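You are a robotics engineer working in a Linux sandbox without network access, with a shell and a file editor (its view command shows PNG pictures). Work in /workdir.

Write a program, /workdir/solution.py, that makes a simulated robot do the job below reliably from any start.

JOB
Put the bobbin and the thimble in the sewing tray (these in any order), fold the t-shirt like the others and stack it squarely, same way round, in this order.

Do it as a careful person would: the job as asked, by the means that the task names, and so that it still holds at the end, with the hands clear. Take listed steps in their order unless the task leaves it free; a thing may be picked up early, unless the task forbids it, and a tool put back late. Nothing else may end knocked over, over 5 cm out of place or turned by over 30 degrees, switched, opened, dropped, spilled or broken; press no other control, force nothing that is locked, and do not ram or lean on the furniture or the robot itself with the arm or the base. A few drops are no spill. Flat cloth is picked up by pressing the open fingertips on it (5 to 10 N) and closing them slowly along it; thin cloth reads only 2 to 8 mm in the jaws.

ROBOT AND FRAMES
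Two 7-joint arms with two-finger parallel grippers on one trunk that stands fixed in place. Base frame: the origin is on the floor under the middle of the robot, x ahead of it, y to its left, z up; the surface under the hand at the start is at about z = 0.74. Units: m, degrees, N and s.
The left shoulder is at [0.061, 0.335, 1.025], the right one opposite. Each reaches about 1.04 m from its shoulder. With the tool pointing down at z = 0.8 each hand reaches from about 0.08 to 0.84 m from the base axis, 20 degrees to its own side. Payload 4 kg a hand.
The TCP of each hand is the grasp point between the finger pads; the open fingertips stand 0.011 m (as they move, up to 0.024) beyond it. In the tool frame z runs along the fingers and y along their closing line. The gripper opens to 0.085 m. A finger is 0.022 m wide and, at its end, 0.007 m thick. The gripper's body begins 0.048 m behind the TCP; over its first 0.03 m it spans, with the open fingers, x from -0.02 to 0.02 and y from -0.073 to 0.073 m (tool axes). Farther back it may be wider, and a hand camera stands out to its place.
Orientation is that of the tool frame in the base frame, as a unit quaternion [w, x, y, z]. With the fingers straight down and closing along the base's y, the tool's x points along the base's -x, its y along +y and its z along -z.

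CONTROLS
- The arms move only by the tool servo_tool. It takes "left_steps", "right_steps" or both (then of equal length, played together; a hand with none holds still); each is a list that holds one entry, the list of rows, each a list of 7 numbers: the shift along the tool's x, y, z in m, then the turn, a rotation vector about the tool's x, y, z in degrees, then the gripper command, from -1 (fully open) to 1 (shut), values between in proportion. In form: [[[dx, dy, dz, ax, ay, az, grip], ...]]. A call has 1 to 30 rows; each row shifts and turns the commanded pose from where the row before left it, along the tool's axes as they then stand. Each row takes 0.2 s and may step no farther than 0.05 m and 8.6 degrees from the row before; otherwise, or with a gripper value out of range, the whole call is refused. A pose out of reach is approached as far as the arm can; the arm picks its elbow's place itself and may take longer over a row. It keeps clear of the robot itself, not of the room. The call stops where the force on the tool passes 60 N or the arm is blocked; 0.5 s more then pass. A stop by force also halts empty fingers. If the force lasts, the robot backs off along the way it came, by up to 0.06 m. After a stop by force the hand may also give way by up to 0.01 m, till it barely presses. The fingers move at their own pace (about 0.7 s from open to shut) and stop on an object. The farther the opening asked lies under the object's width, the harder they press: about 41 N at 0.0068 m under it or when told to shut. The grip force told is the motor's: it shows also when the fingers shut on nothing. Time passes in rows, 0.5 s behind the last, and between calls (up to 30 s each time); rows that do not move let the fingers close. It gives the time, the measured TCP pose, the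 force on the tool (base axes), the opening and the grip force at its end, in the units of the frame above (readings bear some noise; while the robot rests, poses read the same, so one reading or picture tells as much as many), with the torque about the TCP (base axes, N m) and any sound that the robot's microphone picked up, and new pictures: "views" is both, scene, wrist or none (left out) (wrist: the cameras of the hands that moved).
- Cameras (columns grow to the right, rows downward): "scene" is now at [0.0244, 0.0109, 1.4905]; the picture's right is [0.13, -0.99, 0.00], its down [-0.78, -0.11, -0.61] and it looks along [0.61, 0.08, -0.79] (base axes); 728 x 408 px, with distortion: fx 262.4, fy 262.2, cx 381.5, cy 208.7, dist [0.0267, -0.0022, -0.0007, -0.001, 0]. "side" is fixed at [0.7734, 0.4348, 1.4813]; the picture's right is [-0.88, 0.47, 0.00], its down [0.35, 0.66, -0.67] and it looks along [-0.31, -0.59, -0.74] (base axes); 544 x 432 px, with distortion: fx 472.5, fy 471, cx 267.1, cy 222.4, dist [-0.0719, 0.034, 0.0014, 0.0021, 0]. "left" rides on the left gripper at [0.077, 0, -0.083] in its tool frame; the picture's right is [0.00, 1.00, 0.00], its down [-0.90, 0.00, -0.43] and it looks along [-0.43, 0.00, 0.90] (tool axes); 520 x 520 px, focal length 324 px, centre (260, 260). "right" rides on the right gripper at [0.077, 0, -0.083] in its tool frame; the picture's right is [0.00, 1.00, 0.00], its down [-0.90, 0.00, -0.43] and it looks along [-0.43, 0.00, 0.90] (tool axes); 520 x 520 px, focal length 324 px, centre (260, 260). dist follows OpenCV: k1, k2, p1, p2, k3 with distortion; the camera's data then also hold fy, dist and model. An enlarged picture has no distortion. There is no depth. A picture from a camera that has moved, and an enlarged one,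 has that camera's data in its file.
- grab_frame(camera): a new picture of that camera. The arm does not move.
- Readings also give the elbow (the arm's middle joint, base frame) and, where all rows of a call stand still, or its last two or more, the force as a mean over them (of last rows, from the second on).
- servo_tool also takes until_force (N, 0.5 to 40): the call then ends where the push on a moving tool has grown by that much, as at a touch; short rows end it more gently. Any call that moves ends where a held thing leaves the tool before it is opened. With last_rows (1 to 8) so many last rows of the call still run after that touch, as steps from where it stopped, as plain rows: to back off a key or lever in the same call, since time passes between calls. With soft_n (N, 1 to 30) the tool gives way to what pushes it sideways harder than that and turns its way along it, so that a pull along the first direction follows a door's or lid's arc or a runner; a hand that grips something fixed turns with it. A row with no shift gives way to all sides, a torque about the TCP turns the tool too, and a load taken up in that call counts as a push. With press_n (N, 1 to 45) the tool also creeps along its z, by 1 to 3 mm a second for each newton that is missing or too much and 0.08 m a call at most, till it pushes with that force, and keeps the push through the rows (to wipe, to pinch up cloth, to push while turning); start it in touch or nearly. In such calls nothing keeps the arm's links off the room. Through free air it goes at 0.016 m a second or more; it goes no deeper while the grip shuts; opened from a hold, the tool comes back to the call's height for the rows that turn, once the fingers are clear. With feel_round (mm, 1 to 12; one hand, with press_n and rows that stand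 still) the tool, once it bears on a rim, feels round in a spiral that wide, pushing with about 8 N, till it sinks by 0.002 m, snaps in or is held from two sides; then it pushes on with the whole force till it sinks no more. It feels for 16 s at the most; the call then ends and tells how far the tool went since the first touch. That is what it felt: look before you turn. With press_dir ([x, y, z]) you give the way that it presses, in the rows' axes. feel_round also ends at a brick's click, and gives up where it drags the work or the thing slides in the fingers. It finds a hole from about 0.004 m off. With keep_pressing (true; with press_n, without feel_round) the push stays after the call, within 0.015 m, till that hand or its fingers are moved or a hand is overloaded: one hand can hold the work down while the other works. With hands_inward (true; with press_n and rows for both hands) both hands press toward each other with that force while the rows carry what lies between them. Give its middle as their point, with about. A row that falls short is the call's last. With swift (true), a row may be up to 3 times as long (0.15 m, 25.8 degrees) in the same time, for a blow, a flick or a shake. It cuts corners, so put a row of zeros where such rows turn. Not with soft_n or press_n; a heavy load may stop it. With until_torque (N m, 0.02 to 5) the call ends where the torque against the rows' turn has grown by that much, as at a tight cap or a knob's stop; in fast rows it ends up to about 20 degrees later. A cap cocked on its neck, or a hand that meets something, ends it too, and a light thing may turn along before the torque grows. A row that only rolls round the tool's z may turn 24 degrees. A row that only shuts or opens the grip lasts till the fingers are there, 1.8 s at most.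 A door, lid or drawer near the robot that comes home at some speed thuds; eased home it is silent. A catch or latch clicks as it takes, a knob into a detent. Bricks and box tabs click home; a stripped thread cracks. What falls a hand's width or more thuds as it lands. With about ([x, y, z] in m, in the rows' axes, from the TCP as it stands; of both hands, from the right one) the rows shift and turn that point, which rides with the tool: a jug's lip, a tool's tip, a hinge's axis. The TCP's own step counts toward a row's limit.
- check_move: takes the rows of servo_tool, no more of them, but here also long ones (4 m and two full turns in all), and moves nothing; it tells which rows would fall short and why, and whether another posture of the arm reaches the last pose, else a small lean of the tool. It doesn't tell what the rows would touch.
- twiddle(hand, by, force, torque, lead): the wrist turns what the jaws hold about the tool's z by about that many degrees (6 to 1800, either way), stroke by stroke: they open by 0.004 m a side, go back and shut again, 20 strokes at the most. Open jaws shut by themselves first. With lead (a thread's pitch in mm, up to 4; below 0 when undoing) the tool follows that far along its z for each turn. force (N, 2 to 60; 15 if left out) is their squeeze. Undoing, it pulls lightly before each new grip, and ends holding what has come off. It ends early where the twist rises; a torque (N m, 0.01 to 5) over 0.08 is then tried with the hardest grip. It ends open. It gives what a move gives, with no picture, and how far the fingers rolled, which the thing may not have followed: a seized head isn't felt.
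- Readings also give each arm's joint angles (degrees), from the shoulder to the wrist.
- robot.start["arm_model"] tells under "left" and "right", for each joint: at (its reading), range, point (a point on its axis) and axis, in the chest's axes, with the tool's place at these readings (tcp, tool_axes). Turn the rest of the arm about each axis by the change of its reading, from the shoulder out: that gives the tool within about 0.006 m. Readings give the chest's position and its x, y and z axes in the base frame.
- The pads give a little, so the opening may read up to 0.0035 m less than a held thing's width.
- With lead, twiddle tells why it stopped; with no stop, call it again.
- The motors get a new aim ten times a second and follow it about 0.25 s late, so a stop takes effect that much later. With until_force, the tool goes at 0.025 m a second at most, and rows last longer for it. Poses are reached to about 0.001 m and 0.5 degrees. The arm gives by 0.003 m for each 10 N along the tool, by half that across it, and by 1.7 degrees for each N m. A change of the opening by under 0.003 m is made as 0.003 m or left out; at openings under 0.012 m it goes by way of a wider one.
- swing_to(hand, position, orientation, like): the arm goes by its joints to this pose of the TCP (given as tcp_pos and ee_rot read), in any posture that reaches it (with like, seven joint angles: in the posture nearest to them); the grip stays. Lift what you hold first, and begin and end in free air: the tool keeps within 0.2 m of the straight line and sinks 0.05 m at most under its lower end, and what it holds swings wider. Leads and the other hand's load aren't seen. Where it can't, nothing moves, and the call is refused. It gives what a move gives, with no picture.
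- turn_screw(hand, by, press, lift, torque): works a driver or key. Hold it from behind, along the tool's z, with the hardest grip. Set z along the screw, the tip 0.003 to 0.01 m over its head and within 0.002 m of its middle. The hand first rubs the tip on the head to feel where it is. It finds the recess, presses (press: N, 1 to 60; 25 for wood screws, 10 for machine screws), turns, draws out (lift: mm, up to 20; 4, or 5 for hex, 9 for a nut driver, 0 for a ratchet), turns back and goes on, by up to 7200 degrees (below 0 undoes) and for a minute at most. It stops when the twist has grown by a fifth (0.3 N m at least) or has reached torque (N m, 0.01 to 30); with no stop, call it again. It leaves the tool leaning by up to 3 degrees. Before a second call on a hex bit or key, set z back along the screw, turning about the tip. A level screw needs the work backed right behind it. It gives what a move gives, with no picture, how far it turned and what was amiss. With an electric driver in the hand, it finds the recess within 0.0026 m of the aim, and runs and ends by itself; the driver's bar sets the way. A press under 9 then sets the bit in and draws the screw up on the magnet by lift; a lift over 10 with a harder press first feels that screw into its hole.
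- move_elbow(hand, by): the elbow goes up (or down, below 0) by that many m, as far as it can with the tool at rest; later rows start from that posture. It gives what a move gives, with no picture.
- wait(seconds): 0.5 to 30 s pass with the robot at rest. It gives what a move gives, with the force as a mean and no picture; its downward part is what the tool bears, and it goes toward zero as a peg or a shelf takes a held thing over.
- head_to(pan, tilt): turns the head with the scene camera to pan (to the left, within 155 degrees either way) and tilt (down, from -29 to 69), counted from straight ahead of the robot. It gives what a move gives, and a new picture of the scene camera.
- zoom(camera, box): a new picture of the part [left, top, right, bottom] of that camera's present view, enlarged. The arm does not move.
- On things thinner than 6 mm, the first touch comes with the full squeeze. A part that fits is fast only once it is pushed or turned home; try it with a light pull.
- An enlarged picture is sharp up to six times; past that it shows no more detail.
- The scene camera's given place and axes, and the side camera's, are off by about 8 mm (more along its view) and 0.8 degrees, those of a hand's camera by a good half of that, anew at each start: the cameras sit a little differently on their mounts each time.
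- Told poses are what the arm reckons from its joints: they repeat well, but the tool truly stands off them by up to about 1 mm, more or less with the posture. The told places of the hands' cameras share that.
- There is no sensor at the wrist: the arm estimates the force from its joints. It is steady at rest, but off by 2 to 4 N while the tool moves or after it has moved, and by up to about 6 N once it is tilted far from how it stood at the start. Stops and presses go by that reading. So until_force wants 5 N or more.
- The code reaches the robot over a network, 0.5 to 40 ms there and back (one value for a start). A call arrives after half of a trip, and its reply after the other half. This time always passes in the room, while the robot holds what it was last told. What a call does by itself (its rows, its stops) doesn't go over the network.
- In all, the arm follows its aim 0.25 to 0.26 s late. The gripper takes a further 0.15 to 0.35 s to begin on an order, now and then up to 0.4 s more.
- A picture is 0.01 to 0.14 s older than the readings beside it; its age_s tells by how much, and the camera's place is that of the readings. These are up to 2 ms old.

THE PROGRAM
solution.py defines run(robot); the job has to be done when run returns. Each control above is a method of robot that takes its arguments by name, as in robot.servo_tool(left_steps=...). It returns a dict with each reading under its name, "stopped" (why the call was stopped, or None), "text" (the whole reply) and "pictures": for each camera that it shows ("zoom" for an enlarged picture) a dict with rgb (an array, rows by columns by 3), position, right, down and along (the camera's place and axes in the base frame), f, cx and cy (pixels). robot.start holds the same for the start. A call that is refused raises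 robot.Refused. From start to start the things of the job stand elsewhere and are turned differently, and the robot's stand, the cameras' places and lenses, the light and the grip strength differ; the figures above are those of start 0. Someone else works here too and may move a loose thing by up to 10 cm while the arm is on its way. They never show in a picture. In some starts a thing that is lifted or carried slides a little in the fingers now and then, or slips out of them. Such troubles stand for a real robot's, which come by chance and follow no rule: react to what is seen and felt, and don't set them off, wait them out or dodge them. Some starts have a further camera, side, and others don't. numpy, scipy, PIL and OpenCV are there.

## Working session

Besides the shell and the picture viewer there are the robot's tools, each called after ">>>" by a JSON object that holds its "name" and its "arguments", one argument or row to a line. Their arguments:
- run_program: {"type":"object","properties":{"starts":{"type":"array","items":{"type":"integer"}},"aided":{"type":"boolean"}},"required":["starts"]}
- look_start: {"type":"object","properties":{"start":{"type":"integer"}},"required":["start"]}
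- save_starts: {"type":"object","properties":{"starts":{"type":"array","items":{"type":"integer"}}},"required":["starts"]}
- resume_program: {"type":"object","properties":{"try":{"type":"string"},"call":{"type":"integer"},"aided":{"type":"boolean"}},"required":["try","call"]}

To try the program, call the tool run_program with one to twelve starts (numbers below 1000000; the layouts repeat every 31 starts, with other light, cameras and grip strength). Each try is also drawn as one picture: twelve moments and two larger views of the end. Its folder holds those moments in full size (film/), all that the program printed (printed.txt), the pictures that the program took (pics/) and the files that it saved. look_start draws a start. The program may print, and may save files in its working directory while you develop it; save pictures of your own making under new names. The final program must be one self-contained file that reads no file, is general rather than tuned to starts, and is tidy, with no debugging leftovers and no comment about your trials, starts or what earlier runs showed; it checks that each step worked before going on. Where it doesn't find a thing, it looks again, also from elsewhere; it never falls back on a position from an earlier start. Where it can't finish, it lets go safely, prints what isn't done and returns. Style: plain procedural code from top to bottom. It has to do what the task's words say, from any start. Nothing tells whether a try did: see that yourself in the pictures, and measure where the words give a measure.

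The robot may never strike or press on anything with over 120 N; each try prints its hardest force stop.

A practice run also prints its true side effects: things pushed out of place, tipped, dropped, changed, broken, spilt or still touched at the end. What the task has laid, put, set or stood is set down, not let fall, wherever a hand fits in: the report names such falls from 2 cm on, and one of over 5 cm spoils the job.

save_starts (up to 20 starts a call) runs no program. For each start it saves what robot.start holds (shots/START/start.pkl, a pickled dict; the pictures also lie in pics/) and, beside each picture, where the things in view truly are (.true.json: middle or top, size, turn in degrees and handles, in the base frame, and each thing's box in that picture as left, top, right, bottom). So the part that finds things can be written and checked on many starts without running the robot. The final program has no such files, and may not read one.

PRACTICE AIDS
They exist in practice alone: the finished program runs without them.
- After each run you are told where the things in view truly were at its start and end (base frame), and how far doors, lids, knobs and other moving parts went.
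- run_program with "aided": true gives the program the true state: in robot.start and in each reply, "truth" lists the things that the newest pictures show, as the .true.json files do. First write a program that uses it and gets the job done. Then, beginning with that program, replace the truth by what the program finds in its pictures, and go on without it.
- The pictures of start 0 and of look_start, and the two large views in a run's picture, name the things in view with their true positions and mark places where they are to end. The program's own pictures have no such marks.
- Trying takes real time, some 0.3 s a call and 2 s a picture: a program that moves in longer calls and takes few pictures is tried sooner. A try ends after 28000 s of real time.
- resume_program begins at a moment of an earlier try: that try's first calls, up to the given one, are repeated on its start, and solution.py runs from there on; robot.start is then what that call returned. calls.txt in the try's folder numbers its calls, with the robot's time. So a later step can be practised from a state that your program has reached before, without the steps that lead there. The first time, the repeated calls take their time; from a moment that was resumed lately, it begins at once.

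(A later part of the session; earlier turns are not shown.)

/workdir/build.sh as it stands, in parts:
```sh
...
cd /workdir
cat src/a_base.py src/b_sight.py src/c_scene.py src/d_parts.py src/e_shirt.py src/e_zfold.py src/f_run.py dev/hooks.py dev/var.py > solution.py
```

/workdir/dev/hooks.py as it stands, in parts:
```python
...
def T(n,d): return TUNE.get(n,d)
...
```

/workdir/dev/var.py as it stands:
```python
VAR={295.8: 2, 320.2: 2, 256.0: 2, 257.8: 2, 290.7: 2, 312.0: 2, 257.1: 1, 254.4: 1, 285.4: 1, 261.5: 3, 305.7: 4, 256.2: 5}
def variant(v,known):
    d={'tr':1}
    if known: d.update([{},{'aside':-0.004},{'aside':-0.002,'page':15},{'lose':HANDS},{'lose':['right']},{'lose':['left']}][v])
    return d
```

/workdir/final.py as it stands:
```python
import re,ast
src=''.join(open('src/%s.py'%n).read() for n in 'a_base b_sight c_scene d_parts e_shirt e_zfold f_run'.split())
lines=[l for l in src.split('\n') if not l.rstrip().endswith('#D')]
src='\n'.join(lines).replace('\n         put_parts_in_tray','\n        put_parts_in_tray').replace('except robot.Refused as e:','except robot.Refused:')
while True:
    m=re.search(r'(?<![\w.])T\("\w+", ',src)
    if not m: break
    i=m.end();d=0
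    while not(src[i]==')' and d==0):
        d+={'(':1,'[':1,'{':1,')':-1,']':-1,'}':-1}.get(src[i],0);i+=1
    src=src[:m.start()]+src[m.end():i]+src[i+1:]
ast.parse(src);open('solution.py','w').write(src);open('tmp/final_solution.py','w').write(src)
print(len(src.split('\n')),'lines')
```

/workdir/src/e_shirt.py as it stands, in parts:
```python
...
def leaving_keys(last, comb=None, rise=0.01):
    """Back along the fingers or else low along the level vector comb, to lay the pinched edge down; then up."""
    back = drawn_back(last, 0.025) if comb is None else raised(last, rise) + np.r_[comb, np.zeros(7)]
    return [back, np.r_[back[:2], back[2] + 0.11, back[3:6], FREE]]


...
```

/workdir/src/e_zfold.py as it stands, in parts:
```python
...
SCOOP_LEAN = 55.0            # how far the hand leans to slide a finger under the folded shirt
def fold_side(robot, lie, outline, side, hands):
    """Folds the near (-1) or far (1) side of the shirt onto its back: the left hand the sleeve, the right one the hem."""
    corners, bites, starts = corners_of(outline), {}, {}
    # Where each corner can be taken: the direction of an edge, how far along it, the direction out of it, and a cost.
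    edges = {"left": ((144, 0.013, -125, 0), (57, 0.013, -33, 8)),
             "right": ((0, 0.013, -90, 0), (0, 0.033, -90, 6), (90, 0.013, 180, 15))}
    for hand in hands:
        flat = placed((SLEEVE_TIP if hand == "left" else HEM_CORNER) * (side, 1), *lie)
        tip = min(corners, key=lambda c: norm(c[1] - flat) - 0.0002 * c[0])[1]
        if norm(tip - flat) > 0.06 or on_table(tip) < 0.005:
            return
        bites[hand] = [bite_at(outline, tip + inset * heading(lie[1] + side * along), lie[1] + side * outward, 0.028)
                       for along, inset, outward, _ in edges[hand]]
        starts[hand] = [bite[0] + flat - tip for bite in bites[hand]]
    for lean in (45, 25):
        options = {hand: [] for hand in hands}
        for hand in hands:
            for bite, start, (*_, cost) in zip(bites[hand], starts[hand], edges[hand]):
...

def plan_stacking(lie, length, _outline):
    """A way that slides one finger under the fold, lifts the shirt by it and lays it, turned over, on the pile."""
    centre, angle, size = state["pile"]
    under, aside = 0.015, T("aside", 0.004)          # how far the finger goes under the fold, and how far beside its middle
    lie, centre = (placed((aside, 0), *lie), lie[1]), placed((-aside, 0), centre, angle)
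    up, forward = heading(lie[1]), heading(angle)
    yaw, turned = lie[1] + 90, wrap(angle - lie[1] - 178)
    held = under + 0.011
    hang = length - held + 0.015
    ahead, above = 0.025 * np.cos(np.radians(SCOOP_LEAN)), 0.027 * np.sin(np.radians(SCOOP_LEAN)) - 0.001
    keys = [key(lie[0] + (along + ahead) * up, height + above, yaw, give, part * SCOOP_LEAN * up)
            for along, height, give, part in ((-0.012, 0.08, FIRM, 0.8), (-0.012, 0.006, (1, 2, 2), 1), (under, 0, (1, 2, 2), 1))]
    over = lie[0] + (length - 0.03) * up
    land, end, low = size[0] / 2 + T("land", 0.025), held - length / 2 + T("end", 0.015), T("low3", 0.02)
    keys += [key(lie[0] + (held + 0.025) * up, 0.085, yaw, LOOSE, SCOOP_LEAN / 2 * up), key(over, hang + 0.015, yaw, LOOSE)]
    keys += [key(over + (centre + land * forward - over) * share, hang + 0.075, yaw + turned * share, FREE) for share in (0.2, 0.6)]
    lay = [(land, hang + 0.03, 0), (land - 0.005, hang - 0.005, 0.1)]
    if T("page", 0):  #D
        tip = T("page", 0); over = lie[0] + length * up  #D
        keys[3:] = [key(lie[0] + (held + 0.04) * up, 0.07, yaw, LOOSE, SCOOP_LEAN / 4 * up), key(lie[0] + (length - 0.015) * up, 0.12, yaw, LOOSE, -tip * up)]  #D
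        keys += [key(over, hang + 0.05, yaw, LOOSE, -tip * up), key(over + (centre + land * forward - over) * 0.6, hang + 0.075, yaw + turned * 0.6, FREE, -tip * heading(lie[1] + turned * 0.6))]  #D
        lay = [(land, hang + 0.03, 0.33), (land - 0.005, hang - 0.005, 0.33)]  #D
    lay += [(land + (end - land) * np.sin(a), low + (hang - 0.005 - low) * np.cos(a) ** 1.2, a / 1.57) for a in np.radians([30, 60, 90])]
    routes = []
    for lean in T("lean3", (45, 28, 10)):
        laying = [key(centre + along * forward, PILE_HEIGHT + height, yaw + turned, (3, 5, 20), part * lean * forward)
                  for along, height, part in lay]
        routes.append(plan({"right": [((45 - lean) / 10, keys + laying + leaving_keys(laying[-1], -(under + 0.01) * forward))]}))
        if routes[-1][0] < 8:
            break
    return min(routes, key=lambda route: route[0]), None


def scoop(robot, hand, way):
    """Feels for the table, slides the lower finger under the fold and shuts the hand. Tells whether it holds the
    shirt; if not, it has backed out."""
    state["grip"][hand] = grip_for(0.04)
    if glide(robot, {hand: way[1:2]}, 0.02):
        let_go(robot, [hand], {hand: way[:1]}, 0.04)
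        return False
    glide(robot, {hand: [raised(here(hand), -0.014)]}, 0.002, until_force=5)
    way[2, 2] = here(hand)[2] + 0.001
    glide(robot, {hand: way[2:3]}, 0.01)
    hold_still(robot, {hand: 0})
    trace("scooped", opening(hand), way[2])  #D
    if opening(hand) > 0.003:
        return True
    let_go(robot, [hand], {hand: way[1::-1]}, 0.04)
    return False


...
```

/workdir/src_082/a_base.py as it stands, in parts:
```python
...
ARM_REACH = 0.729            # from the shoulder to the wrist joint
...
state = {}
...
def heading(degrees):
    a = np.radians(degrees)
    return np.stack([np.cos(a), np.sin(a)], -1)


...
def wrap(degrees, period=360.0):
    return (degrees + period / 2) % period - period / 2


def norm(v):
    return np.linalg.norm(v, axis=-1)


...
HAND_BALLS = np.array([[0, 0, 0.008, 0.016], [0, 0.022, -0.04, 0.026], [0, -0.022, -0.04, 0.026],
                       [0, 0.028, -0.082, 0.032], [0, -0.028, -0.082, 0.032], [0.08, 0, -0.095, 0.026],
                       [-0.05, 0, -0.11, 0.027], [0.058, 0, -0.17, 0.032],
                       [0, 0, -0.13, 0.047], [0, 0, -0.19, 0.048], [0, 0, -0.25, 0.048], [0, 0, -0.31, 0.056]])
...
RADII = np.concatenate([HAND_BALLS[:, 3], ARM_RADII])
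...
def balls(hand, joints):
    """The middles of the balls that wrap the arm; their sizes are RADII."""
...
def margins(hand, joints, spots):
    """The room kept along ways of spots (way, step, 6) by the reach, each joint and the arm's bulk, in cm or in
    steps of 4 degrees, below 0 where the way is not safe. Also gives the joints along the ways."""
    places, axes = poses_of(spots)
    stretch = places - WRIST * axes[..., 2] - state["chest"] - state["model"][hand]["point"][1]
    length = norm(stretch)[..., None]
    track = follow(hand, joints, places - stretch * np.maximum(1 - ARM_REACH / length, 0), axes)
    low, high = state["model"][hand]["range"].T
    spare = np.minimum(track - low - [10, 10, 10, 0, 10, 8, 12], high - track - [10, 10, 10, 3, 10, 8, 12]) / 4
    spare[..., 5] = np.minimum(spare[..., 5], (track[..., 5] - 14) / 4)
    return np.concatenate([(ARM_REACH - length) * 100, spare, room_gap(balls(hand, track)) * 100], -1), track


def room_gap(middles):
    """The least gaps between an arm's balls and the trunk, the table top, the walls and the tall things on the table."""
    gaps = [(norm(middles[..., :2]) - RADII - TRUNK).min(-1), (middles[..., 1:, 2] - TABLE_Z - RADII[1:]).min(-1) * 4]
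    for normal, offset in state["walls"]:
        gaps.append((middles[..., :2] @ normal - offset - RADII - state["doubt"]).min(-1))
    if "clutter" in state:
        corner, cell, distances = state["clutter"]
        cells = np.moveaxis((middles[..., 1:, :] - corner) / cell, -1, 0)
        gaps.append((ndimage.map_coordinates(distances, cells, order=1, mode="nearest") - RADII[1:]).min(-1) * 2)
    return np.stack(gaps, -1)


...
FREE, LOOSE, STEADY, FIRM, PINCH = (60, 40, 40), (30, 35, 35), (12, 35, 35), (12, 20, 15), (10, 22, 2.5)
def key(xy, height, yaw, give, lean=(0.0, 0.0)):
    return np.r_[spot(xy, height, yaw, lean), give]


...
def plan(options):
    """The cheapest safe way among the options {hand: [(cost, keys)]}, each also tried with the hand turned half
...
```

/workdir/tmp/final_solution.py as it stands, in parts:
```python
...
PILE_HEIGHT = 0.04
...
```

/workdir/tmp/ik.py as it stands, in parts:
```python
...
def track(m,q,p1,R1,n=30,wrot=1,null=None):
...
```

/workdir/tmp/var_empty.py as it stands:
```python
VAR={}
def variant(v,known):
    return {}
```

```bash
cd /workdir && nproc && cp -r src src_083 && python3 - <<'E'
p='src/e_zfold.py';s=open(p).read()
a=s.index("def plan_stacking");b=s.index("def scoop(")
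s=s[:a]+'''def plan_stacking(lie, length, _outline):
    """A way that slides one finger under the fold, lifts the shirt by it as one turns a page, and lays it, turned
    over, on the pile."""
    centre, angle, size = state["pile"]
    up, forward = heading(lie[1]), heading(angle)
    yaw, turned = lie[1] + 90, wrap(angle - lie[1] - 178)
    under, back = 0.015, -15.0           # how far the finger goes under the fold, and how the hand leans as it carries
    held = under + 0.011
    hang = length - held + 0.015
    ahead, above = 0.025 * np.cos(np.radians(SCOOP_LEAN)), 0.027 * np.sin(np.radians(SCOOP_LEAN)) - 0.001
    keys = [key(lie[0] + (along + ahead) * up, height + above, yaw, give, part * SCOOP_LEAN * up)
            for along, height, give, part in ((-0.012, 0.08, FIRM, 0.8), (-0.012, 0.006, (1, 2, 2), 1), (under, 0, (1, 2, 2), 1))]
    keys += [key(lie[0] + along * up, height, yaw, LOOSE, lean * up) for along, height, lean in
             ((held + 0.04, 0.07, SCOOP_LEAN / 4), (length - 0.015, 0.12, back), (length, hang + 0.05, back))]
    land, end, low = size[0] / 2 + T("land", 0.025), held - length / 2 + T("end", 0.015), T("low3", 0.02)
    halfway = 0.4 * keys[-1][:2] + 0.6 * (centre + land * forward)
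    keys.append(key(halfway, hang + 0.075, yaw + 0.6 * turned, FREE, back * heading(lie[1] + 0.6 * turned)))
    lay = [(land, hang + 0.03, 0.33), (land - 0.005, hang - 0.005, 0.33)]
    lay += [(land + (end - land) * np.sin(a), low + (hang - 0.005 - low) * np.cos(a) ** 1.2, a / 1.57) for a in np.radians([30, 60, 90])]
    routes = []
    for lean in T("lean3", (45, 28, 10)):
        laying = [key(centre + along * forward, PILE_HEIGHT + height, yaw + turned, (3, 5, 20), part * lean * forward)
                  for along, height, part in lay]
        routes.append(plan({"right": [((45 - lean) / 10, keys + laying + leaving_keys(laying[-1], -(under + 0.01) * forward))]}))
        if routes[-1][0] < 8:
            break
    return min(routes, key=lambda route: route[0]), None


'''+s[b:]
s=s.replace("if norm(tip - flat) > 0.06 or","if norm(tip - flat) > 0.085 or")
open(p,'w').write(s)
p='src/a_base.py';s=open(p).read()
s=s.replace('''    return np.concatenate([(ARM_REACH - length) * 100, spare, room_gap(balls(hand, track)) * 100], -1), track
''','''    straying = T("stray", 0.0015) * np.maximum(30 - track[..., 5:6], 0) * (np.arange(len(RADII)) >= len(HAND_BALLS))
    return np.concatenate([(ARM_REACH - length) * 100, spare, room_gap(balls(hand, track), straying) * 100], -1), track
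''')
s=s.replace('''def room_gap(middles):
    """The least gaps between an arm's balls and the trunk, the table top, the walls and the tall things on the table."""''','''def room_gap(middles, straying=0.0):
    """The least gaps between an arm's balls and the trunk, the table top, the walls and the tall things on the table.
    A ball may stray toward a wall: near the wrist's limit, the robot swings the elbow out."""''')
s=s.replace('''- offset - RADII - state["doubt"]).min(-1))''','''- offset - RADII - state["doubt"] - straying).min(-1))''')
open(p,'w').write(s)
E
cp tmp/var_empty.py dev/var.py; ./build.sh; ls shots | head -50 | tr '\n' ' '; cat tmp/dsum.py | head -20
```

```text
2
0 1 10 11 117 12 13 14 148 15 16 17 179 18 19 2 20 21 210 22 23 24 241 25 26 27 272 28 29 3 30 303 334 365 4 5 55 6 646 7 700 701 702 703 704 705 706 707 708 709 import re,sys
for f in sys.argv[1:]:
  for blk in open(f).read().split('=====')[1:]:
    n=blk.split()[0];r=re.findall(r'route (\w+) (\S+) (\{.*?\})',blk)
    print(n,' '.join('%s %.0f%s'%(a,float(b),''.join(re.findall(r'\d',c)) .join('[]') if a in("hem","side") else '') for a,b,c in r),'pat',[round(float(x)) for x in re.findall(r' pat (\S+)',blk)],{k:blk.count(k) for k in('LIMIT','ARMSGAP','SHORT','NOLOOK','GIVEUP','Traceback','tight') if k in blk})
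```

```bash
cd /workdir && (TUNE="{'tr':1}" OMP_NUM_THREADS=1 python3 tmp/dry.py 1 5 17 0 > tmp/d1.txt 2>&1 & TUNE="{'tr':1}" OMP_NUM_THREADS=1 python3 tmp/dry.py 16 15 10 28 > tmp/d2.txt 2>&1; wait); python3 tmp/dsum.py tmp/d1.txt tmp/d2.txt
```

```text
1 lay 4 side 13[00] first 46 slide 0 hem 6[00] first 39 slide 0 stack 5 pat [0] {}
5 lay 5 side 14[00] hem 6[10] first 324 slide 0 stack 5 pat [0] {}
17 lay 4 side 21[01] hem 5[00] first 1180 slide 0 stack 6 pat [0] {}
0 lay 5 side 12[00] hem 5[00] first 39 slide 0 stack 3 pat [0] {'tight': 1}
16 lay 5 side 12[00] first 33 slide 0 hem 5[00] stack 5 pat [0] {}
15 lay 8 side 15[00] first 31 slide 4 hem 9[00] first 367 slide 0 stack 3 pat [0] {}
10 lay 15 side 29[11] first 17 slide 9 hem 8[00] first 260 slide 0 stack 5 pat [0] {}
28 lay 4 side 14[00] first 25 slide 1 hem 4[00] first 1040 slide 0 stack 5 pat [0] {}
```

```bash
cd /workdir && cat src/b_sight.py src/c_scene.py src/d_parts.py | grep -v '#D$' | head -420
```

```text
# ---------------------------------------------------------------- cameras

WOOD = np.array([0.35, 0.24])        # the table's yellow and red tint, to which each camera is balanced


def cast_of(tints):
    """A list with the camera's colour cast, or an empty one. Wood is the warmest common tint, cloth aside."""
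    tints = tints[(abs((tints - WOOD) @ [1, -1]) < 0.25) & (tints.sum(-1) > 0.2)]
    counts, yellows, reds = np.histogram2d(*tints.T, 50, WOOD[:, None] + [-0.5, 0.5])
    counts = ndimage.gaussian_filter(counts, 2.0)
    rows, columns = np.nonzero((counts == ndimage.maximum_filter(counts, 7)) & (counts > max(0.1 * counts.max(), 150)))
    if not len(rows):
        return []
    warmest = max(np.c_[yellows[rows], reds[columns]], key=sum)
    return [np.median(tints[(abs(tints - warmest) < [0.16, 0.13]).all(-1)], 0) - WOOD]


def view_of(reply, camera):
    """A picture with its camera's data, two tints of each pixel and a mask of what the robot leaves in sight."""
    shot = reply["pictures"][camera]
    logs = np.log(cv2.GaussianBlur(shot["rgb"].astype(np.float32), (0, 0), 0.8) + 8)
    tints = np.stack([logs[..., 1] - logs[..., 2], logs[..., 0] - logs[..., 1]], -1)
    view = {"camera": camera, "rgb": shot["rgb"], "position": np.array(shot["position"], float),
            "axes": np.array([shot["right"], shot["down"], shot["along"]], float).T,
            "lens": np.array([[shot["f"], 0, shot["cx"]], [0, shot.get("fy", shot["f"]), shot["cy"]], [0, 0, 1]], float),
            "dist": np.array(shot.get("dist", np.zeros(5)), float), "bright": logs[..., 1].copy()}
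    clear = np.ones(logs.shape[:2], np.uint8)
    if camera in HANDS:
        clear[305:, :150] = clear[305:, 360:] = clear[475:] = 0
    for hand in set(HANDS) - {camera}:
        joints = np.array(reply[hand + "_joint angles"], float)
        middles = np.vstack([balls(hand, joints), chain(hand, joints)[0][:2]])
        depths = (middles - view["position"]) @ view["axes"][:, 2]
        for pixel, depth, radius in zip(project(view, middles), depths, np.r_[np.maximum(RADII, 0.04), 0.06, 0.06]):
            if depth > 0.08:
                cv2.circle(clear, tuple(int(p) for p in pixel), int(shot["f"] * (radius + 0.012) / depth), 0, -1)
    casts = state["casts"].setdefault(camera, [])
    casts += cast_of(tints[clear > 0])
    yellow, red = np.moveaxis(tints - (np.median(casts, 0) if casts else 0), -1, 0).astype(np.float32)
    warmth, bright = yellow + red, view["bright"]
    around = cv2.medianBlur((np.clip(warmth, 0, 1) * 255).astype(np.uint8), 41) / 255
    grey = warmth < np.where(around > 0.1, np.minimum(0.6 * around, 0.36), 0.36)
    glare = (logs[..., 0] > np.log(250)) & (logs[..., 2] < np.log(240)) & (yellow > 0.08) & (yellow < 0.57) & ~grey
    wood = glare | (abs(yellow - WOOD[0]) < 0.22) & (abs(red - WOOD[1]) < 0.17) & (warmth > 0.33)
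    cloth = ndimage.binary_dilation(yellow > 0.72, iterations=5, mask=yellow > 0.58).astype(np.uint8)
    cloth = ndimage.binary_fill_holes(cv2.morphologyEx(cloth, cv2.MORPH_CLOSE, np.ones((7, 7))))
    lit = bright > np.median(bright[wood | cloth]) - 0.62
    kinds = {"cloth": cloth, "blue": (yellow < -0.35) & (red < 0), "pink": (red - yellow > 0.36) & (red > 0.2),
             "metal": grey & lit & (yellow > -0.2) & (red < 0.22), "bare": wood & lit}
    low = (kinds["bare"] | cloth).astype(np.uint8)
    kinds["low"] = cv2.erode(cv2.morphologyEx(low, cv2.MORPH_CLOSE, np.ones((4, 4))), np.ones((7, 7)))
    for name, layer in {"yellow": yellow, "red": red, "bright": bright, **kinds}.items():
        view[name] = np.where(clear > 0, layer, np.nan).astype(np.float32)
    return view


def placement(view, mount=None):
    """The camera's place and axes, put right by what is known of its mount."""
    mount = state["mount"].get(view["camera"], np.zeros(6)) if mount is None else mount
    return view["position"] + view["axes"] @ mount[:3], view["axes"] @ turn(mount[3:])


def project(view, points):
    position, axes = placement(view)
    local = (np.asarray(points, float) - position) @ axes
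    x, y = np.moveaxis(np.clip(local[..., :2] / np.maximum(local[..., 2:], 1e-3), -2.5, 2.5), -1, 0)
    k1, k2, p1, p2, k3 = view["dist"]
    r = x * x + y * y
    bent = np.stack([x * k + 2 * p1 * x * y + p2 * (r + 2 * x * x), y * k + p1 * (r + 2 * y * y) + 2 * p2 * x * y], -1)
    return bent * np.diag(view["lens"])[:2] + view["lens"][:2, 2]


def sight_lines(view, pixels):
    """Unit directions through the pixels, in the camera's own axes."""
    flat = cv2.undistortPoints(np.asarray(pixels, float).reshape(-1, 1, 2), view["lens"], view["dist"])[:, 0]
    lines = np.c_[flat, np.ones(len(flat))]
    return lines / norm(lines)[:, None]


def sample(view, layer, points):
    """One layer of the view at the pixels that show these points (rows, columns, 3); NaN where none does."""
    pixels = project(view, points).astype(np.float32)
    return cv2.remap(view[layer], pixels[..., 0], pixels[..., 1], cv2.INTER_LINEAR, borderValue=np.nan)


def behind(view, points, height, level):
    """Where the view's sight lines through the points at that height meet the other level."""
    eye = placement(view)[0]
    return eye[:2] + (points - eye[:2]) * (eye[2] - TABLE_Z - level) / (eye[2] - TABLE_Z - height)


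def agreed(views, kind, points, unseen=0.0):
    """How far all the views that show each point agree that it is of this kind, from 0 to 1."""
    return np.nan_to_num(np.fmin.reduce([sample(view, kind, points) for view in views]), nan=unseen)


def grid_round(centre, half, cell):
    steps = np.arange(-half, half + cell / 2, cell)
    return np.asarray(centre)[:2] + np.stack(np.meshgrid(steps, steps, indexing="ij"), -1)


def viewpoint(target, distance, yaw, slant):
    """The spot from which a hand's camera has the target in the part of its picture that the fingers leave free.
    The line of sight slants as a lean does."""
    lean = slant - 11 * heading(yaw)
    sight = np.array([-0.077, 0, 0.083 + TIP]) - distance * np.array([-0.19, 0, 0.98])
    return np.array([*(at_height(target, 0.0) + tool_axes(yaw, lean) @ sight), yaw, *lean])


def look(robot, target, distance, yaw=None, slant=(0.0, 0.0), hand=None):
    """A list with a hand's picture of the target, as nearly as asked as is safe, or an empty one. The picture's
    columns run along the yaw."""
    hand = hand or state["eye"]
    other = HANDS[1 - HANDS.index(hand)]
    middle = middle_yaw(hand, target)
    yaws = [middle, middle + 60] if yaw is None else [middle + wrap(yaw - middle, 180), middle + wrap(yaw - middle + 90, 180) * 0.5]
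    options = []
    for yaw, size, way in [(yaws[0], 0, 0)] + list(itertools.product(yaws, (8, 16, 26, 38), range(0, 360, 45))):
        where = viewpoint(target, distance, yaw, np.asarray(slant) + size * heading(middle + 180 + way))
        joints = {hand: elbow_up(hand, where), other: state["rest"][other][1]}
        margin = safety({hand: where[None, None]}, joints)[0].min()
        options.append((size + 14 * (yaw != yaws[0]) + 10 * max(1.5 - margin, 0) + UNSAFE * (margin < 0), where, joints[hand]))
        if options[-1][0] == size < 20:
            break
    cost, where, joints = min(options, key=lambda option: option[0])
    if cost >= UNSAFE:
        return []
    travel(robot, {hand: (where, joints)})
    return [view_of(hold_still(robot, {hand: 0.085}, views="wrist"), hand)]


def calibrate(views):
    """Finds how the cameras truly sit on their mounts, so that the sight lines to the same marks meet."""
    sift, marks = cv2.SIFT_create(1500, contrastThreshold=0.012), []
    for view in views:
        grey = cv2.cvtColor(view["rgb"], cv2.COLOR_RGB2GRAY)
        points, looks = sift.detectAndCompute(cv2.GaussianBlur(grey, (0, 0), 0.7), np.isfinite(view["bright"]).astype(np.uint8))
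        marks.append((sight_lines(view, np.array([p.pt for p in points]) - 0.25), looks))
    pairs = []
    for i in range(len(views)):
        for j in range(i):
            found = cv2.BFMatcher().knnMatch(marks[i][1], marks[j][1], k=2)
            a, b = np.array([(m.queryIdx, m.trainIdx) for m, n in found if m.distance < 0.8 * n.distance] + [(0, 0)]).T
            pairs.append([views[i], marks[i][0][a], views[j], marks[j][0][b]])
    cameras = sorted({view["camera"] for view in views})
    doubt = np.array([0.005] * 3 + [0.008] * 3)

    def meeting(mounts, one, a, two, b):
        mounts = dict(zip(cameras, mounts.reshape(-1, 6) * doubt))
        (p, first), (q, second) = placement(one, mounts[one["camera"]]), placement(two, mounts[two["camera"]])
        a, b = a @ first.T, b @ second.T
        across = np.cross(a, b)
        size = np.maximum(norm(across), 1e-6)
        return across @ (q - p) / size, p[2] + a[:, 2] * (np.cross(q - p, b) * across).sum(1) / size ** 2 - TABLE_Z

    mounts = np.zeros(6 * len(cameras))
    for limit in (0.02, 0.005, 0.002):
        kept = []
        for one, a, two, b in pairs:
            gap, height = meeting(mounts, one, a, two, b)
            good = (abs(gap) < limit) & (height > -0.005 - limit) & (height < 0.12)
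            kept.append((one, a[good], two, b[good]))
        mounts = least_squares(lambda m: np.concatenate([meeting(m, *pair)[0] * 4 / limit for pair in kept] + [m]),
                               mounts, loss="soft_l1").x
    state["mount"].update(zip(cameras, mounts.reshape(-1, 6) * doubt))


# ---------------------------------------------------------------- the table and what is on it

TRAY_HEIGHT = 0.028
PILE_HEIGHT = 0.04


def find_table(views):
    """Finds the table's direction, the walls that stand at its edges and its front edge."""
    grid = grid_round(state["middle"], 0.85, 0.004)
    points = at_height(grid, 0.0)
    edges, outward, warmths = [], [], []
    for view in views:
        warmth = np.clip(sample(view, "yellow", points) + sample(view, "red", points), 0.1, 0.62)
        slope = np.nan_to_num(-np.stack(np.gradient(cv2.GaussianBlur(warmth, (0, 0), 1.5)), -1))
        edge = (norm(slope) > 0.04) & (norm(grid - view["position"][:2]) < 2.2 * (view["position"][2] - TABLE_Z))
        edge &= norm(slope) > 0.85 * ndimage.maximum_filter(norm(slope), 3)
        edges.append(grid[edge])
        outward.append(bearing(slope[edge]))
        warmths.append(warmth)
    edges, outward = np.vstack(edges), np.concatenate(outward)
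    warm = cv2.erode(np.nan_to_num(np.fmin.reduce(warmths)), np.ones((7, 7))) > 0.48
    wood = max(blobs(warm & (norm(grid - state["middle"]) < 0.8), grid), key=len)[::5]

    known = {90 * round(wrap(bearing(-normal) - state["table"][0]) / 90): -offset for normal, offset in state["walls"]}

    def wall_toward(angle, side):
        """The longest straight border between wood and grey with no wood beyond it: its length and its offset."""
        offsets = edges[abs(wrap(outward - angle - side)) < 15] @ heading(angle + side)
        offsets = offsets[offsets > np.percentile(wood @ heading(angle + side), 98) - 0.01]
        if side in known or -side in known:
            offsets = offsets[abs(offsets - known.get(side, np.inf)) < 0.07]
        if len(offsets) < 20:
            return 0, 0.0, side
        counts = np.exp(-((offsets[::5, None] - offsets) / 0.007) ** 2).sum(1)
        return counts.max(), np.median(offsets[abs(offsets - offsets[::5][counts.argmax()]) < 0.01]), side

    fits = []
    for angle in state["table"][0] + np.arange(-4, 4, 0.2) if known else bearing(state["middle"]) + np.arange(-50, 50, 0.5):
        back, side = wall_toward(angle, 0), max(wall_toward(angle, -90), wall_toward(angle, 90))
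        fits.append((np.sqrt(back[0]) + np.sqrt(side[0]), angle, back, side))
    _, angle, *found = max(fits)
    walls = {side: offset - 0.025 for side, offset in known.items()} | {side: offset for length, offset, side in found if length > 25}
    if 0 not in walls:
        raise GiveUp("the table's far edge is not to be seen")
    state["walls"] = [(-heading(angle + side), -walls[side]) for side in sorted(walls, key=abs)]

    depths = -state["walls"][0][1] - np.arange(0.57, 0.72, 0.002)
    across = state["middle"] @ heading(angle + 90) + np.arange(-0.5, 0.5, 0.005)
    strip = depths[:, None, None] * heading(angle) + across[:, None] * heading(angle + 90)
    steps = []
    for view in views:
        colour = np.stack([sample(view, layer, at_height(strip, 0.0)) for layer in ("bright", "yellow", "red")], -1)
        step = np.minimum(norm((np.roll(colour, 3, 0) - np.roll(colour, -3, 0)) * [1, 2, 2]), 0.25)
        steps.append(step * np.roll(sample(view, "bare", at_height(strip, 0.0)), 4, 0))
    steps = np.where(on_table(strip, None) > 0, steps, np.nan)
    score = np.nansum(steps, (0, 2)) / (np.isfinite(steps).sum((0, 2)) + 40)
    state["table"] = angle, depths[5:-5][score[5:-5].argmax()]


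def blobs(mask, grid):
    """The pieces of a mask over a grid, each as its points."""
    labels = ndimage.label(mask)[0]
    return [grid[box][labels[box] == i + 1] for i, box in enumerate(ndimage.find_objects(labels))]


def find_work(views):
    """The middle of the cloth on the table, roughly."""
    grid = grid_round((0.6, 0.0), 0.9, 0.005)
    cloth = cv2.erode(agreed(views, "cloth", at_height(grid, 0.02)), np.ones((7, 7))) > 0.5
    pieces = [piece for piece in blobs(cloth, grid) if len(piece) > 120]
    return np.vstack(pieces).mean(0) if pieces else None


def on_table(points, front=0.0):
    """How far inside the walls the points lie and, unless front is None, inside the front edge moved out by that."""
    gaps = [points @ normal - offset for normal, offset in state["walls"]]
    if front is not None:
        gaps.append(points @ heading(state["table"][0]) - state["table"][1] + front)
    return np.min(gaps, 0)


# A "box" is a rectangle on the table: its middle, the direction of its length, and its length and width.

def box_gap(points, box):
    """How far the points lie outside the box; below 0 inside it."""
    centre, angle, size = box
    beyond = abs((points - centre) @ np.array([heading(angle), heading(angle + 90)]).T) - np.asarray(size) / 2
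    return norm(np.maximum(beyond, 0)) + np.minimum(beyond.max(-1), 0)


def find_tray(views, near, within):
    """The box of the tray's rim, or None."""
    grid = grid_round(near, within, 0.002)
    blue = ndimage.binary_closing(agreed(views, "blue", at_height(grid, TRAY_HEIGHT)) > 0.5, iterations=2)
    pieces = [piece for piece in blobs(ndimage.binary_fill_holes(blue), grid) if 2000 < len(piece) < 5000]
    if not pieces:
        return None
    centre, size, angle = cv2.minAreaRect(min(pieces, key=lambda piece: norm(piece.mean(0) - near)).astype(np.float32))
    return np.array(centre), angle + 90 * (size[1] > size[0]), np.sort(size)[::-1]


def find_pile(views, near, within, height=PILE_HEIGHT):
    """The box of the top shirt of the pile, lengthwise toward its collar, or None."""
    grid = grid_round(near, within, 0.002)
    prints = [piece.mean(0) for piece in blobs(agreed(views, "pink", at_height(grid, height - 0.004)) > 0.5, grid) if len(piece) > 220]
    round_it = 0.05 * heading(np.arange(0, 360, 5.0))[None]
    prints = [place for place in prints if agreed(views, "cloth", at_height(place + round_it, height - 0.004)).mean() > 0.8]
    if not prints:
        return None
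    centre = flower = min(prints, key=lambda place: norm(place - near))
    out, across = np.arange(0.06, 0.125, 0.001), np.arange(-0.06, 0.061, 0.003)

    def border(angle):
        """How sharply the cloth ends in that direction, and where."""
        strip = centre + out[:, None, None] * heading(angle) + across[:, None] * heading(angle + 90)
        share = agreed(views, "cloth", at_height(strip, height - 0.01)).mean(1)
        drop = -np.gradient(ndimage.gaussian_filter1d(share, 2.0))
        return drop.max(), out[drop.argmax()]

    for _ in range(2):
        borders = np.array([border(angle) for angle in range(360)]).reshape(4, 90, 2)
        angle = int(ndimage.gaussian_filter1d(borders[..., 0].sum(0), 2.0, mode="wrap").argmax())
        reaches = borders[:, angle, 1]
        centre = centre + reaches @ heading(angle + np.arange(0, 360, 90)) / 2
    sizes = reaches + np.roll(reaches, 2)

    # The collar's seams show as fine lines on one side of the print.
    seams = np.zeros(4)
    for side, view in itertools.product(range(4), views):
        ring = flower + np.arange(0.039, 0.06, 0.001)[:, None, None] * heading(angle + 90 * side + np.arange(-25, 25, 1.0))
        shade = cv2.GaussianBlur(sample(view, "bright", at_height(ring, height - 0.004)), (0, 0), 4, sigmaY=1)
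        seams[side] += np.nan_to_num(abs(np.diff(shade, 2, axis=0)).mean(), nan=0.002)
    side = int(seams.argmax())
    return centre, wrap(angle + 90.0 * side), np.array([sizes[side], sizes[side - 1]])


def map_clutter(views):
    """Maps what else stands on the table: a thing can only be where no picture shows the table through it."""
    cell = 0.01
    grid = grid_round(state["middle"], 0.8, cell)
    solid = (on_table(grid) > 0.025) & (box_gap(grid, state["tray"]) > 0.02) & (box_gap(grid, state["pile"]) > 0.02)
    heights = np.zeros(grid.shape[:2])
    for level in np.arange(0.0, 0.32, cell):
        solid &= np.nan_to_num(np.fmax.reduce([sample(view, "low", at_height(grid, level)) for view in views])) < 0.5
        if level == 0:
            labels = ndimage.label(ndimage.binary_dilation(solid))[0]
            solid &= np.bincount(labels[solid], minlength=labels.max() + 1)[labels] > 30
        heights[solid] = level + cell
    state["heights"] = grid, heights
    mark_obstacles()


def mark_obstacles():
    """Turns the clutter, the tray and the pile into distances for the arms to keep."""
    grid, heights = state["heights"]
    cell = grid[1, 0, 0] - grid[0, 0, 0]
    heights = np.maximum.reduce([heights, TRAY_HEIGHT * (box_gap(grid, state["tray"]) < 0), PILE_HEIGHT * (box_gap(grid, state["pile"]) < 0)])
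    empty = np.arange(0.0, 0.6, cell) >= heights[..., None]
    distances = ndimage.distance_transform_edt(empty) - ndimage.distance_transform_edt(~empty) - np.where(empty, 0.3, -0.7)
    state["clutter"] = at_height(grid[0, 0], 0.0), cell, distances * cell
    state["floor"] = ndimage.distance_transform_edt(state["heights"][1] == 0) * cell - cell / 2


def clutter_gap(points):
    """How far the points on the table lie from the clutter."""
    corner, cell, _ = state["clutter"]
    return ndimage.map_coordinates(state["floor"], np.moveaxis((points - corner[:2]) / cell, -1, 0), order=1, mode="nearest")


def choose_rests():
    """Gives each hand a place to wait, near the robot and away from the work."""
    state["rest"] = {}
    for hand, side in zip(HANDS, (1, -1)):
        options = []
        for outward, height in itertools.product((20, 5, -10, -25, -40), (0.28, 0.34)):
            place = shoulder(hand) + 0.34 * heading(state["table"][0] + side * outward)
            where = spot(place, height, middle_yaw(hand, place))
            joints = elbow_up(hand, where)
            options.append((min(safety({hand: where[None, None]}, {hand: joints})[0].min(), 1.5), where, joints))
        state["rest"][hand] = max(options, key=lambda option: option[0])[1:]


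def see_again(robot, name):
    """Looks closely at the tray or the pile, and from farther off if it is not there, and notes its box. Gives the views."""
    centre, angle, _ = state[name]
    for distance in (0.3, 0.4, 0.5):
        views = []
        for side in (-1, 1):
            views += look(robot, centre, distance, None, 10 * side * heading(angle + 300 * distance))
        box = {"tray": find_tray, "pile": find_pile}[name](views, centre, distance) if views else None
        if box:
            state[name] = box
            return views
    raise GiveUp("the %s is not to be found" % name)


def survey(robot):
    """Looks the table over with all cameras. Finds its edges, the tray, the pile and the clutter; gives the views."""
    views = [view_of(robot.start, camera) for camera in ("scene",) + HANDS]
    for pan in (0, -35, 35, -70, 70, None):
        state["middle"] = find_work(views)
        if state["middle"] is not None:
            break
        if pan is None:
            raise GiveUp("no shirts are to be seen")
        views.append(view_of(note(robot.head_to(pan=pan, tilt=50)), "scene"))
    find_table(views)
    choose_rests()
    middle, (angle, front) = state["middle"], state["table"]
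    state["eye"] = eye = min(HANDS, key=lambda hand: norm(middle - shoulder(hand)))
    other = HANDS[1 - HANDS.index(eye)]
    ahead = heading(angle)
    roomy = max((heading(angle + 90), heading(angle - 90)), key=lambda way: on_table(middle + 0.5 * way))
    edge = middle - ahead * (middle @ ahead - front)
    far, views = [view for view in views if view["camera"] == "scene"], []
    for hand, depth, aside, distance, turned, slant in (
            (other, 0.2, 0.38, 0.42, 0, 0), (other, 0.52, 0.38, 0.44, 0, 20), (other, 0.27, 0.25, 0.38, 75, 0),
            (eye, 0.17, 0.0, 0.42, 0, 0), (eye, 0.52, 0.0, 0.44, 0, 20), (eye, 0.25, 0.17, 0.4, 80, 0), (eye, 0.28, -0.05, 0.34, -60, 5)):
        views += look(robot, edge + depth * ahead + aside * roomy, distance, angle + turned, slant * ahead, hand)
        if aside == 0 and depth < 0.2:
            joints = {name + "_joint angles": joints_of(name) for name in HANDS}
            far.append(view_of(robot.grab_frame(camera="scene") | joints, "scene"))
    calibrate(views)
    for name, finder in (("tray", find_tray), ("pile", find_pile)):
        state[name] = finder(views, middle, 0.7) or finder(far, middle, 0.7) or (middle, angle, None)
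    views += see_again(robot, "pile")
    if not find_tray(views, middle, 0.7):
        views += see_again(robot, "tray")
    find_table(views)
    state["doubt"] = 0.005
    map_clutter(views + far)
    choose_rests()
    return views


# ---------------------------------------------------------------- the bobbin and the thimble

# Each part's kind of pixel, the level at which its patch lies, its radius, and the fingertips' height for the grip.
PARTS = {"bobbin": ("pink", 0.026, 0.015, 0.009), "thimble": ("metal", 0.02, 0.01, 0.005)}


def find_part(views, name, near, within):
    """Where the part stands, or None."""
    kind, level, radius, _ = PARTS[name]
    cell = 0.001 if within < 0.2 else 0.002
    grid = grid_round(near, within, cell)
    off = norm(grid_round((0, 0), 0.03, cell))
    disc, ring = (off < 0.8 * radius).astype(np.float32), ((off > radius + 0.008) & (off < radius + 0.015)).astype(np.float32)
    scores, patches = [], []
    for view in views:
```

```bash
cd /workdir && cp tmp/var_empty.py dev/var.py; python3 final.py; python3 tmp/unused.py; cp solution.py tmp/sol_084.py; cp -r src src_084; grep -n "T(\|trace\|#D\|DRY" solution.py; wc -l solution.py; python3 -c "
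import ast;ast.parse(open('solution.py').read())"; sed -n '/^def plan_stacking/,/^def scoop/p' solution.py
```

```text
1676 lines
plan_stacking unused {'_outline'}
undefined set()
[]
1675 solution.py
def plan_stacking(lie, length, _outline):
    """A way that slides one finger under the fold, lifts the shirt by it as one turns a page, and lays it, turned
    over, on the pile."""
    centre, angle, size = state["pile"]
    up, forward = heading(lie[1]), heading(angle)
    yaw, turned = lie[1] + 90, wrap(angle - lie[1] - 178)
    under, back = 0.015, -15.0           # how far the finger goes under the fold, and how the hand leans as it carries
    held = under + 0.011
    hang = length - held + 0.015
    ahead, above = 0.025 * np.cos(np.radians(SCOOP_LEAN)), 0.027 * np.sin(np.radians(SCOOP_LEAN)) - 0.001
    keys = [key(lie[0] + (along + ahead) * up, height + above, yaw, give, part * SCOOP_LEAN * up)
            for along, height, give, part in ((-0.012, 0.08, FIRM, 0.8), (-0.012, 0.006, (1, 2, 2), 1), (under, 0, (1, 2, 2), 1))]
    keys += [key(lie[0] + along * up, height, yaw, LOOSE, lean * up) for along, height, lean in
             ((held + 0.04, 0.07, SCOOP_LEAN / 4), (length - 0.015, 0.12, back), (length, hang + 0.05, back))]
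    land, end, low = size[0] / 2 + 0.025, held - length / 2 + 0.015, 0.02
    halfway = 0.4 * keys[-1][:2] + 0.6 * (centre + land * forward)
    keys.append(key(halfway, hang + 0.075, yaw + 0.6 * turned, FREE, back * heading(lie[1] + 0.6 * turned)))
    lay = [(land, hang + 0.03, 0.33), (land - 0.005, hang - 0.005, 0.33)]
    lay += [(land + (end - land) * np.sin(a), low + (hang - 0.005 - low) * np.cos(a) ** 1.2, a / 1.57) for a in np.radians([30, 60, 90])]
    routes = []
    for lean in (45, 28, 10):
        laying = [key(centre + along * forward, PILE_HEIGHT + height, yaw + turned, (3, 5, 20), part * lean * forward)
                  for along, height, part in lay]
        routes.append(plan({"right": [((45 - lean) / 10, keys + laying + leaving_keys(laying[-1], -(under + 0.01) * forward))]}))
        if routes[-1][0] < 8:
            break
    return min(routes, key=lambda route: route[0]), None


def scoop(robot, hand, way):
```

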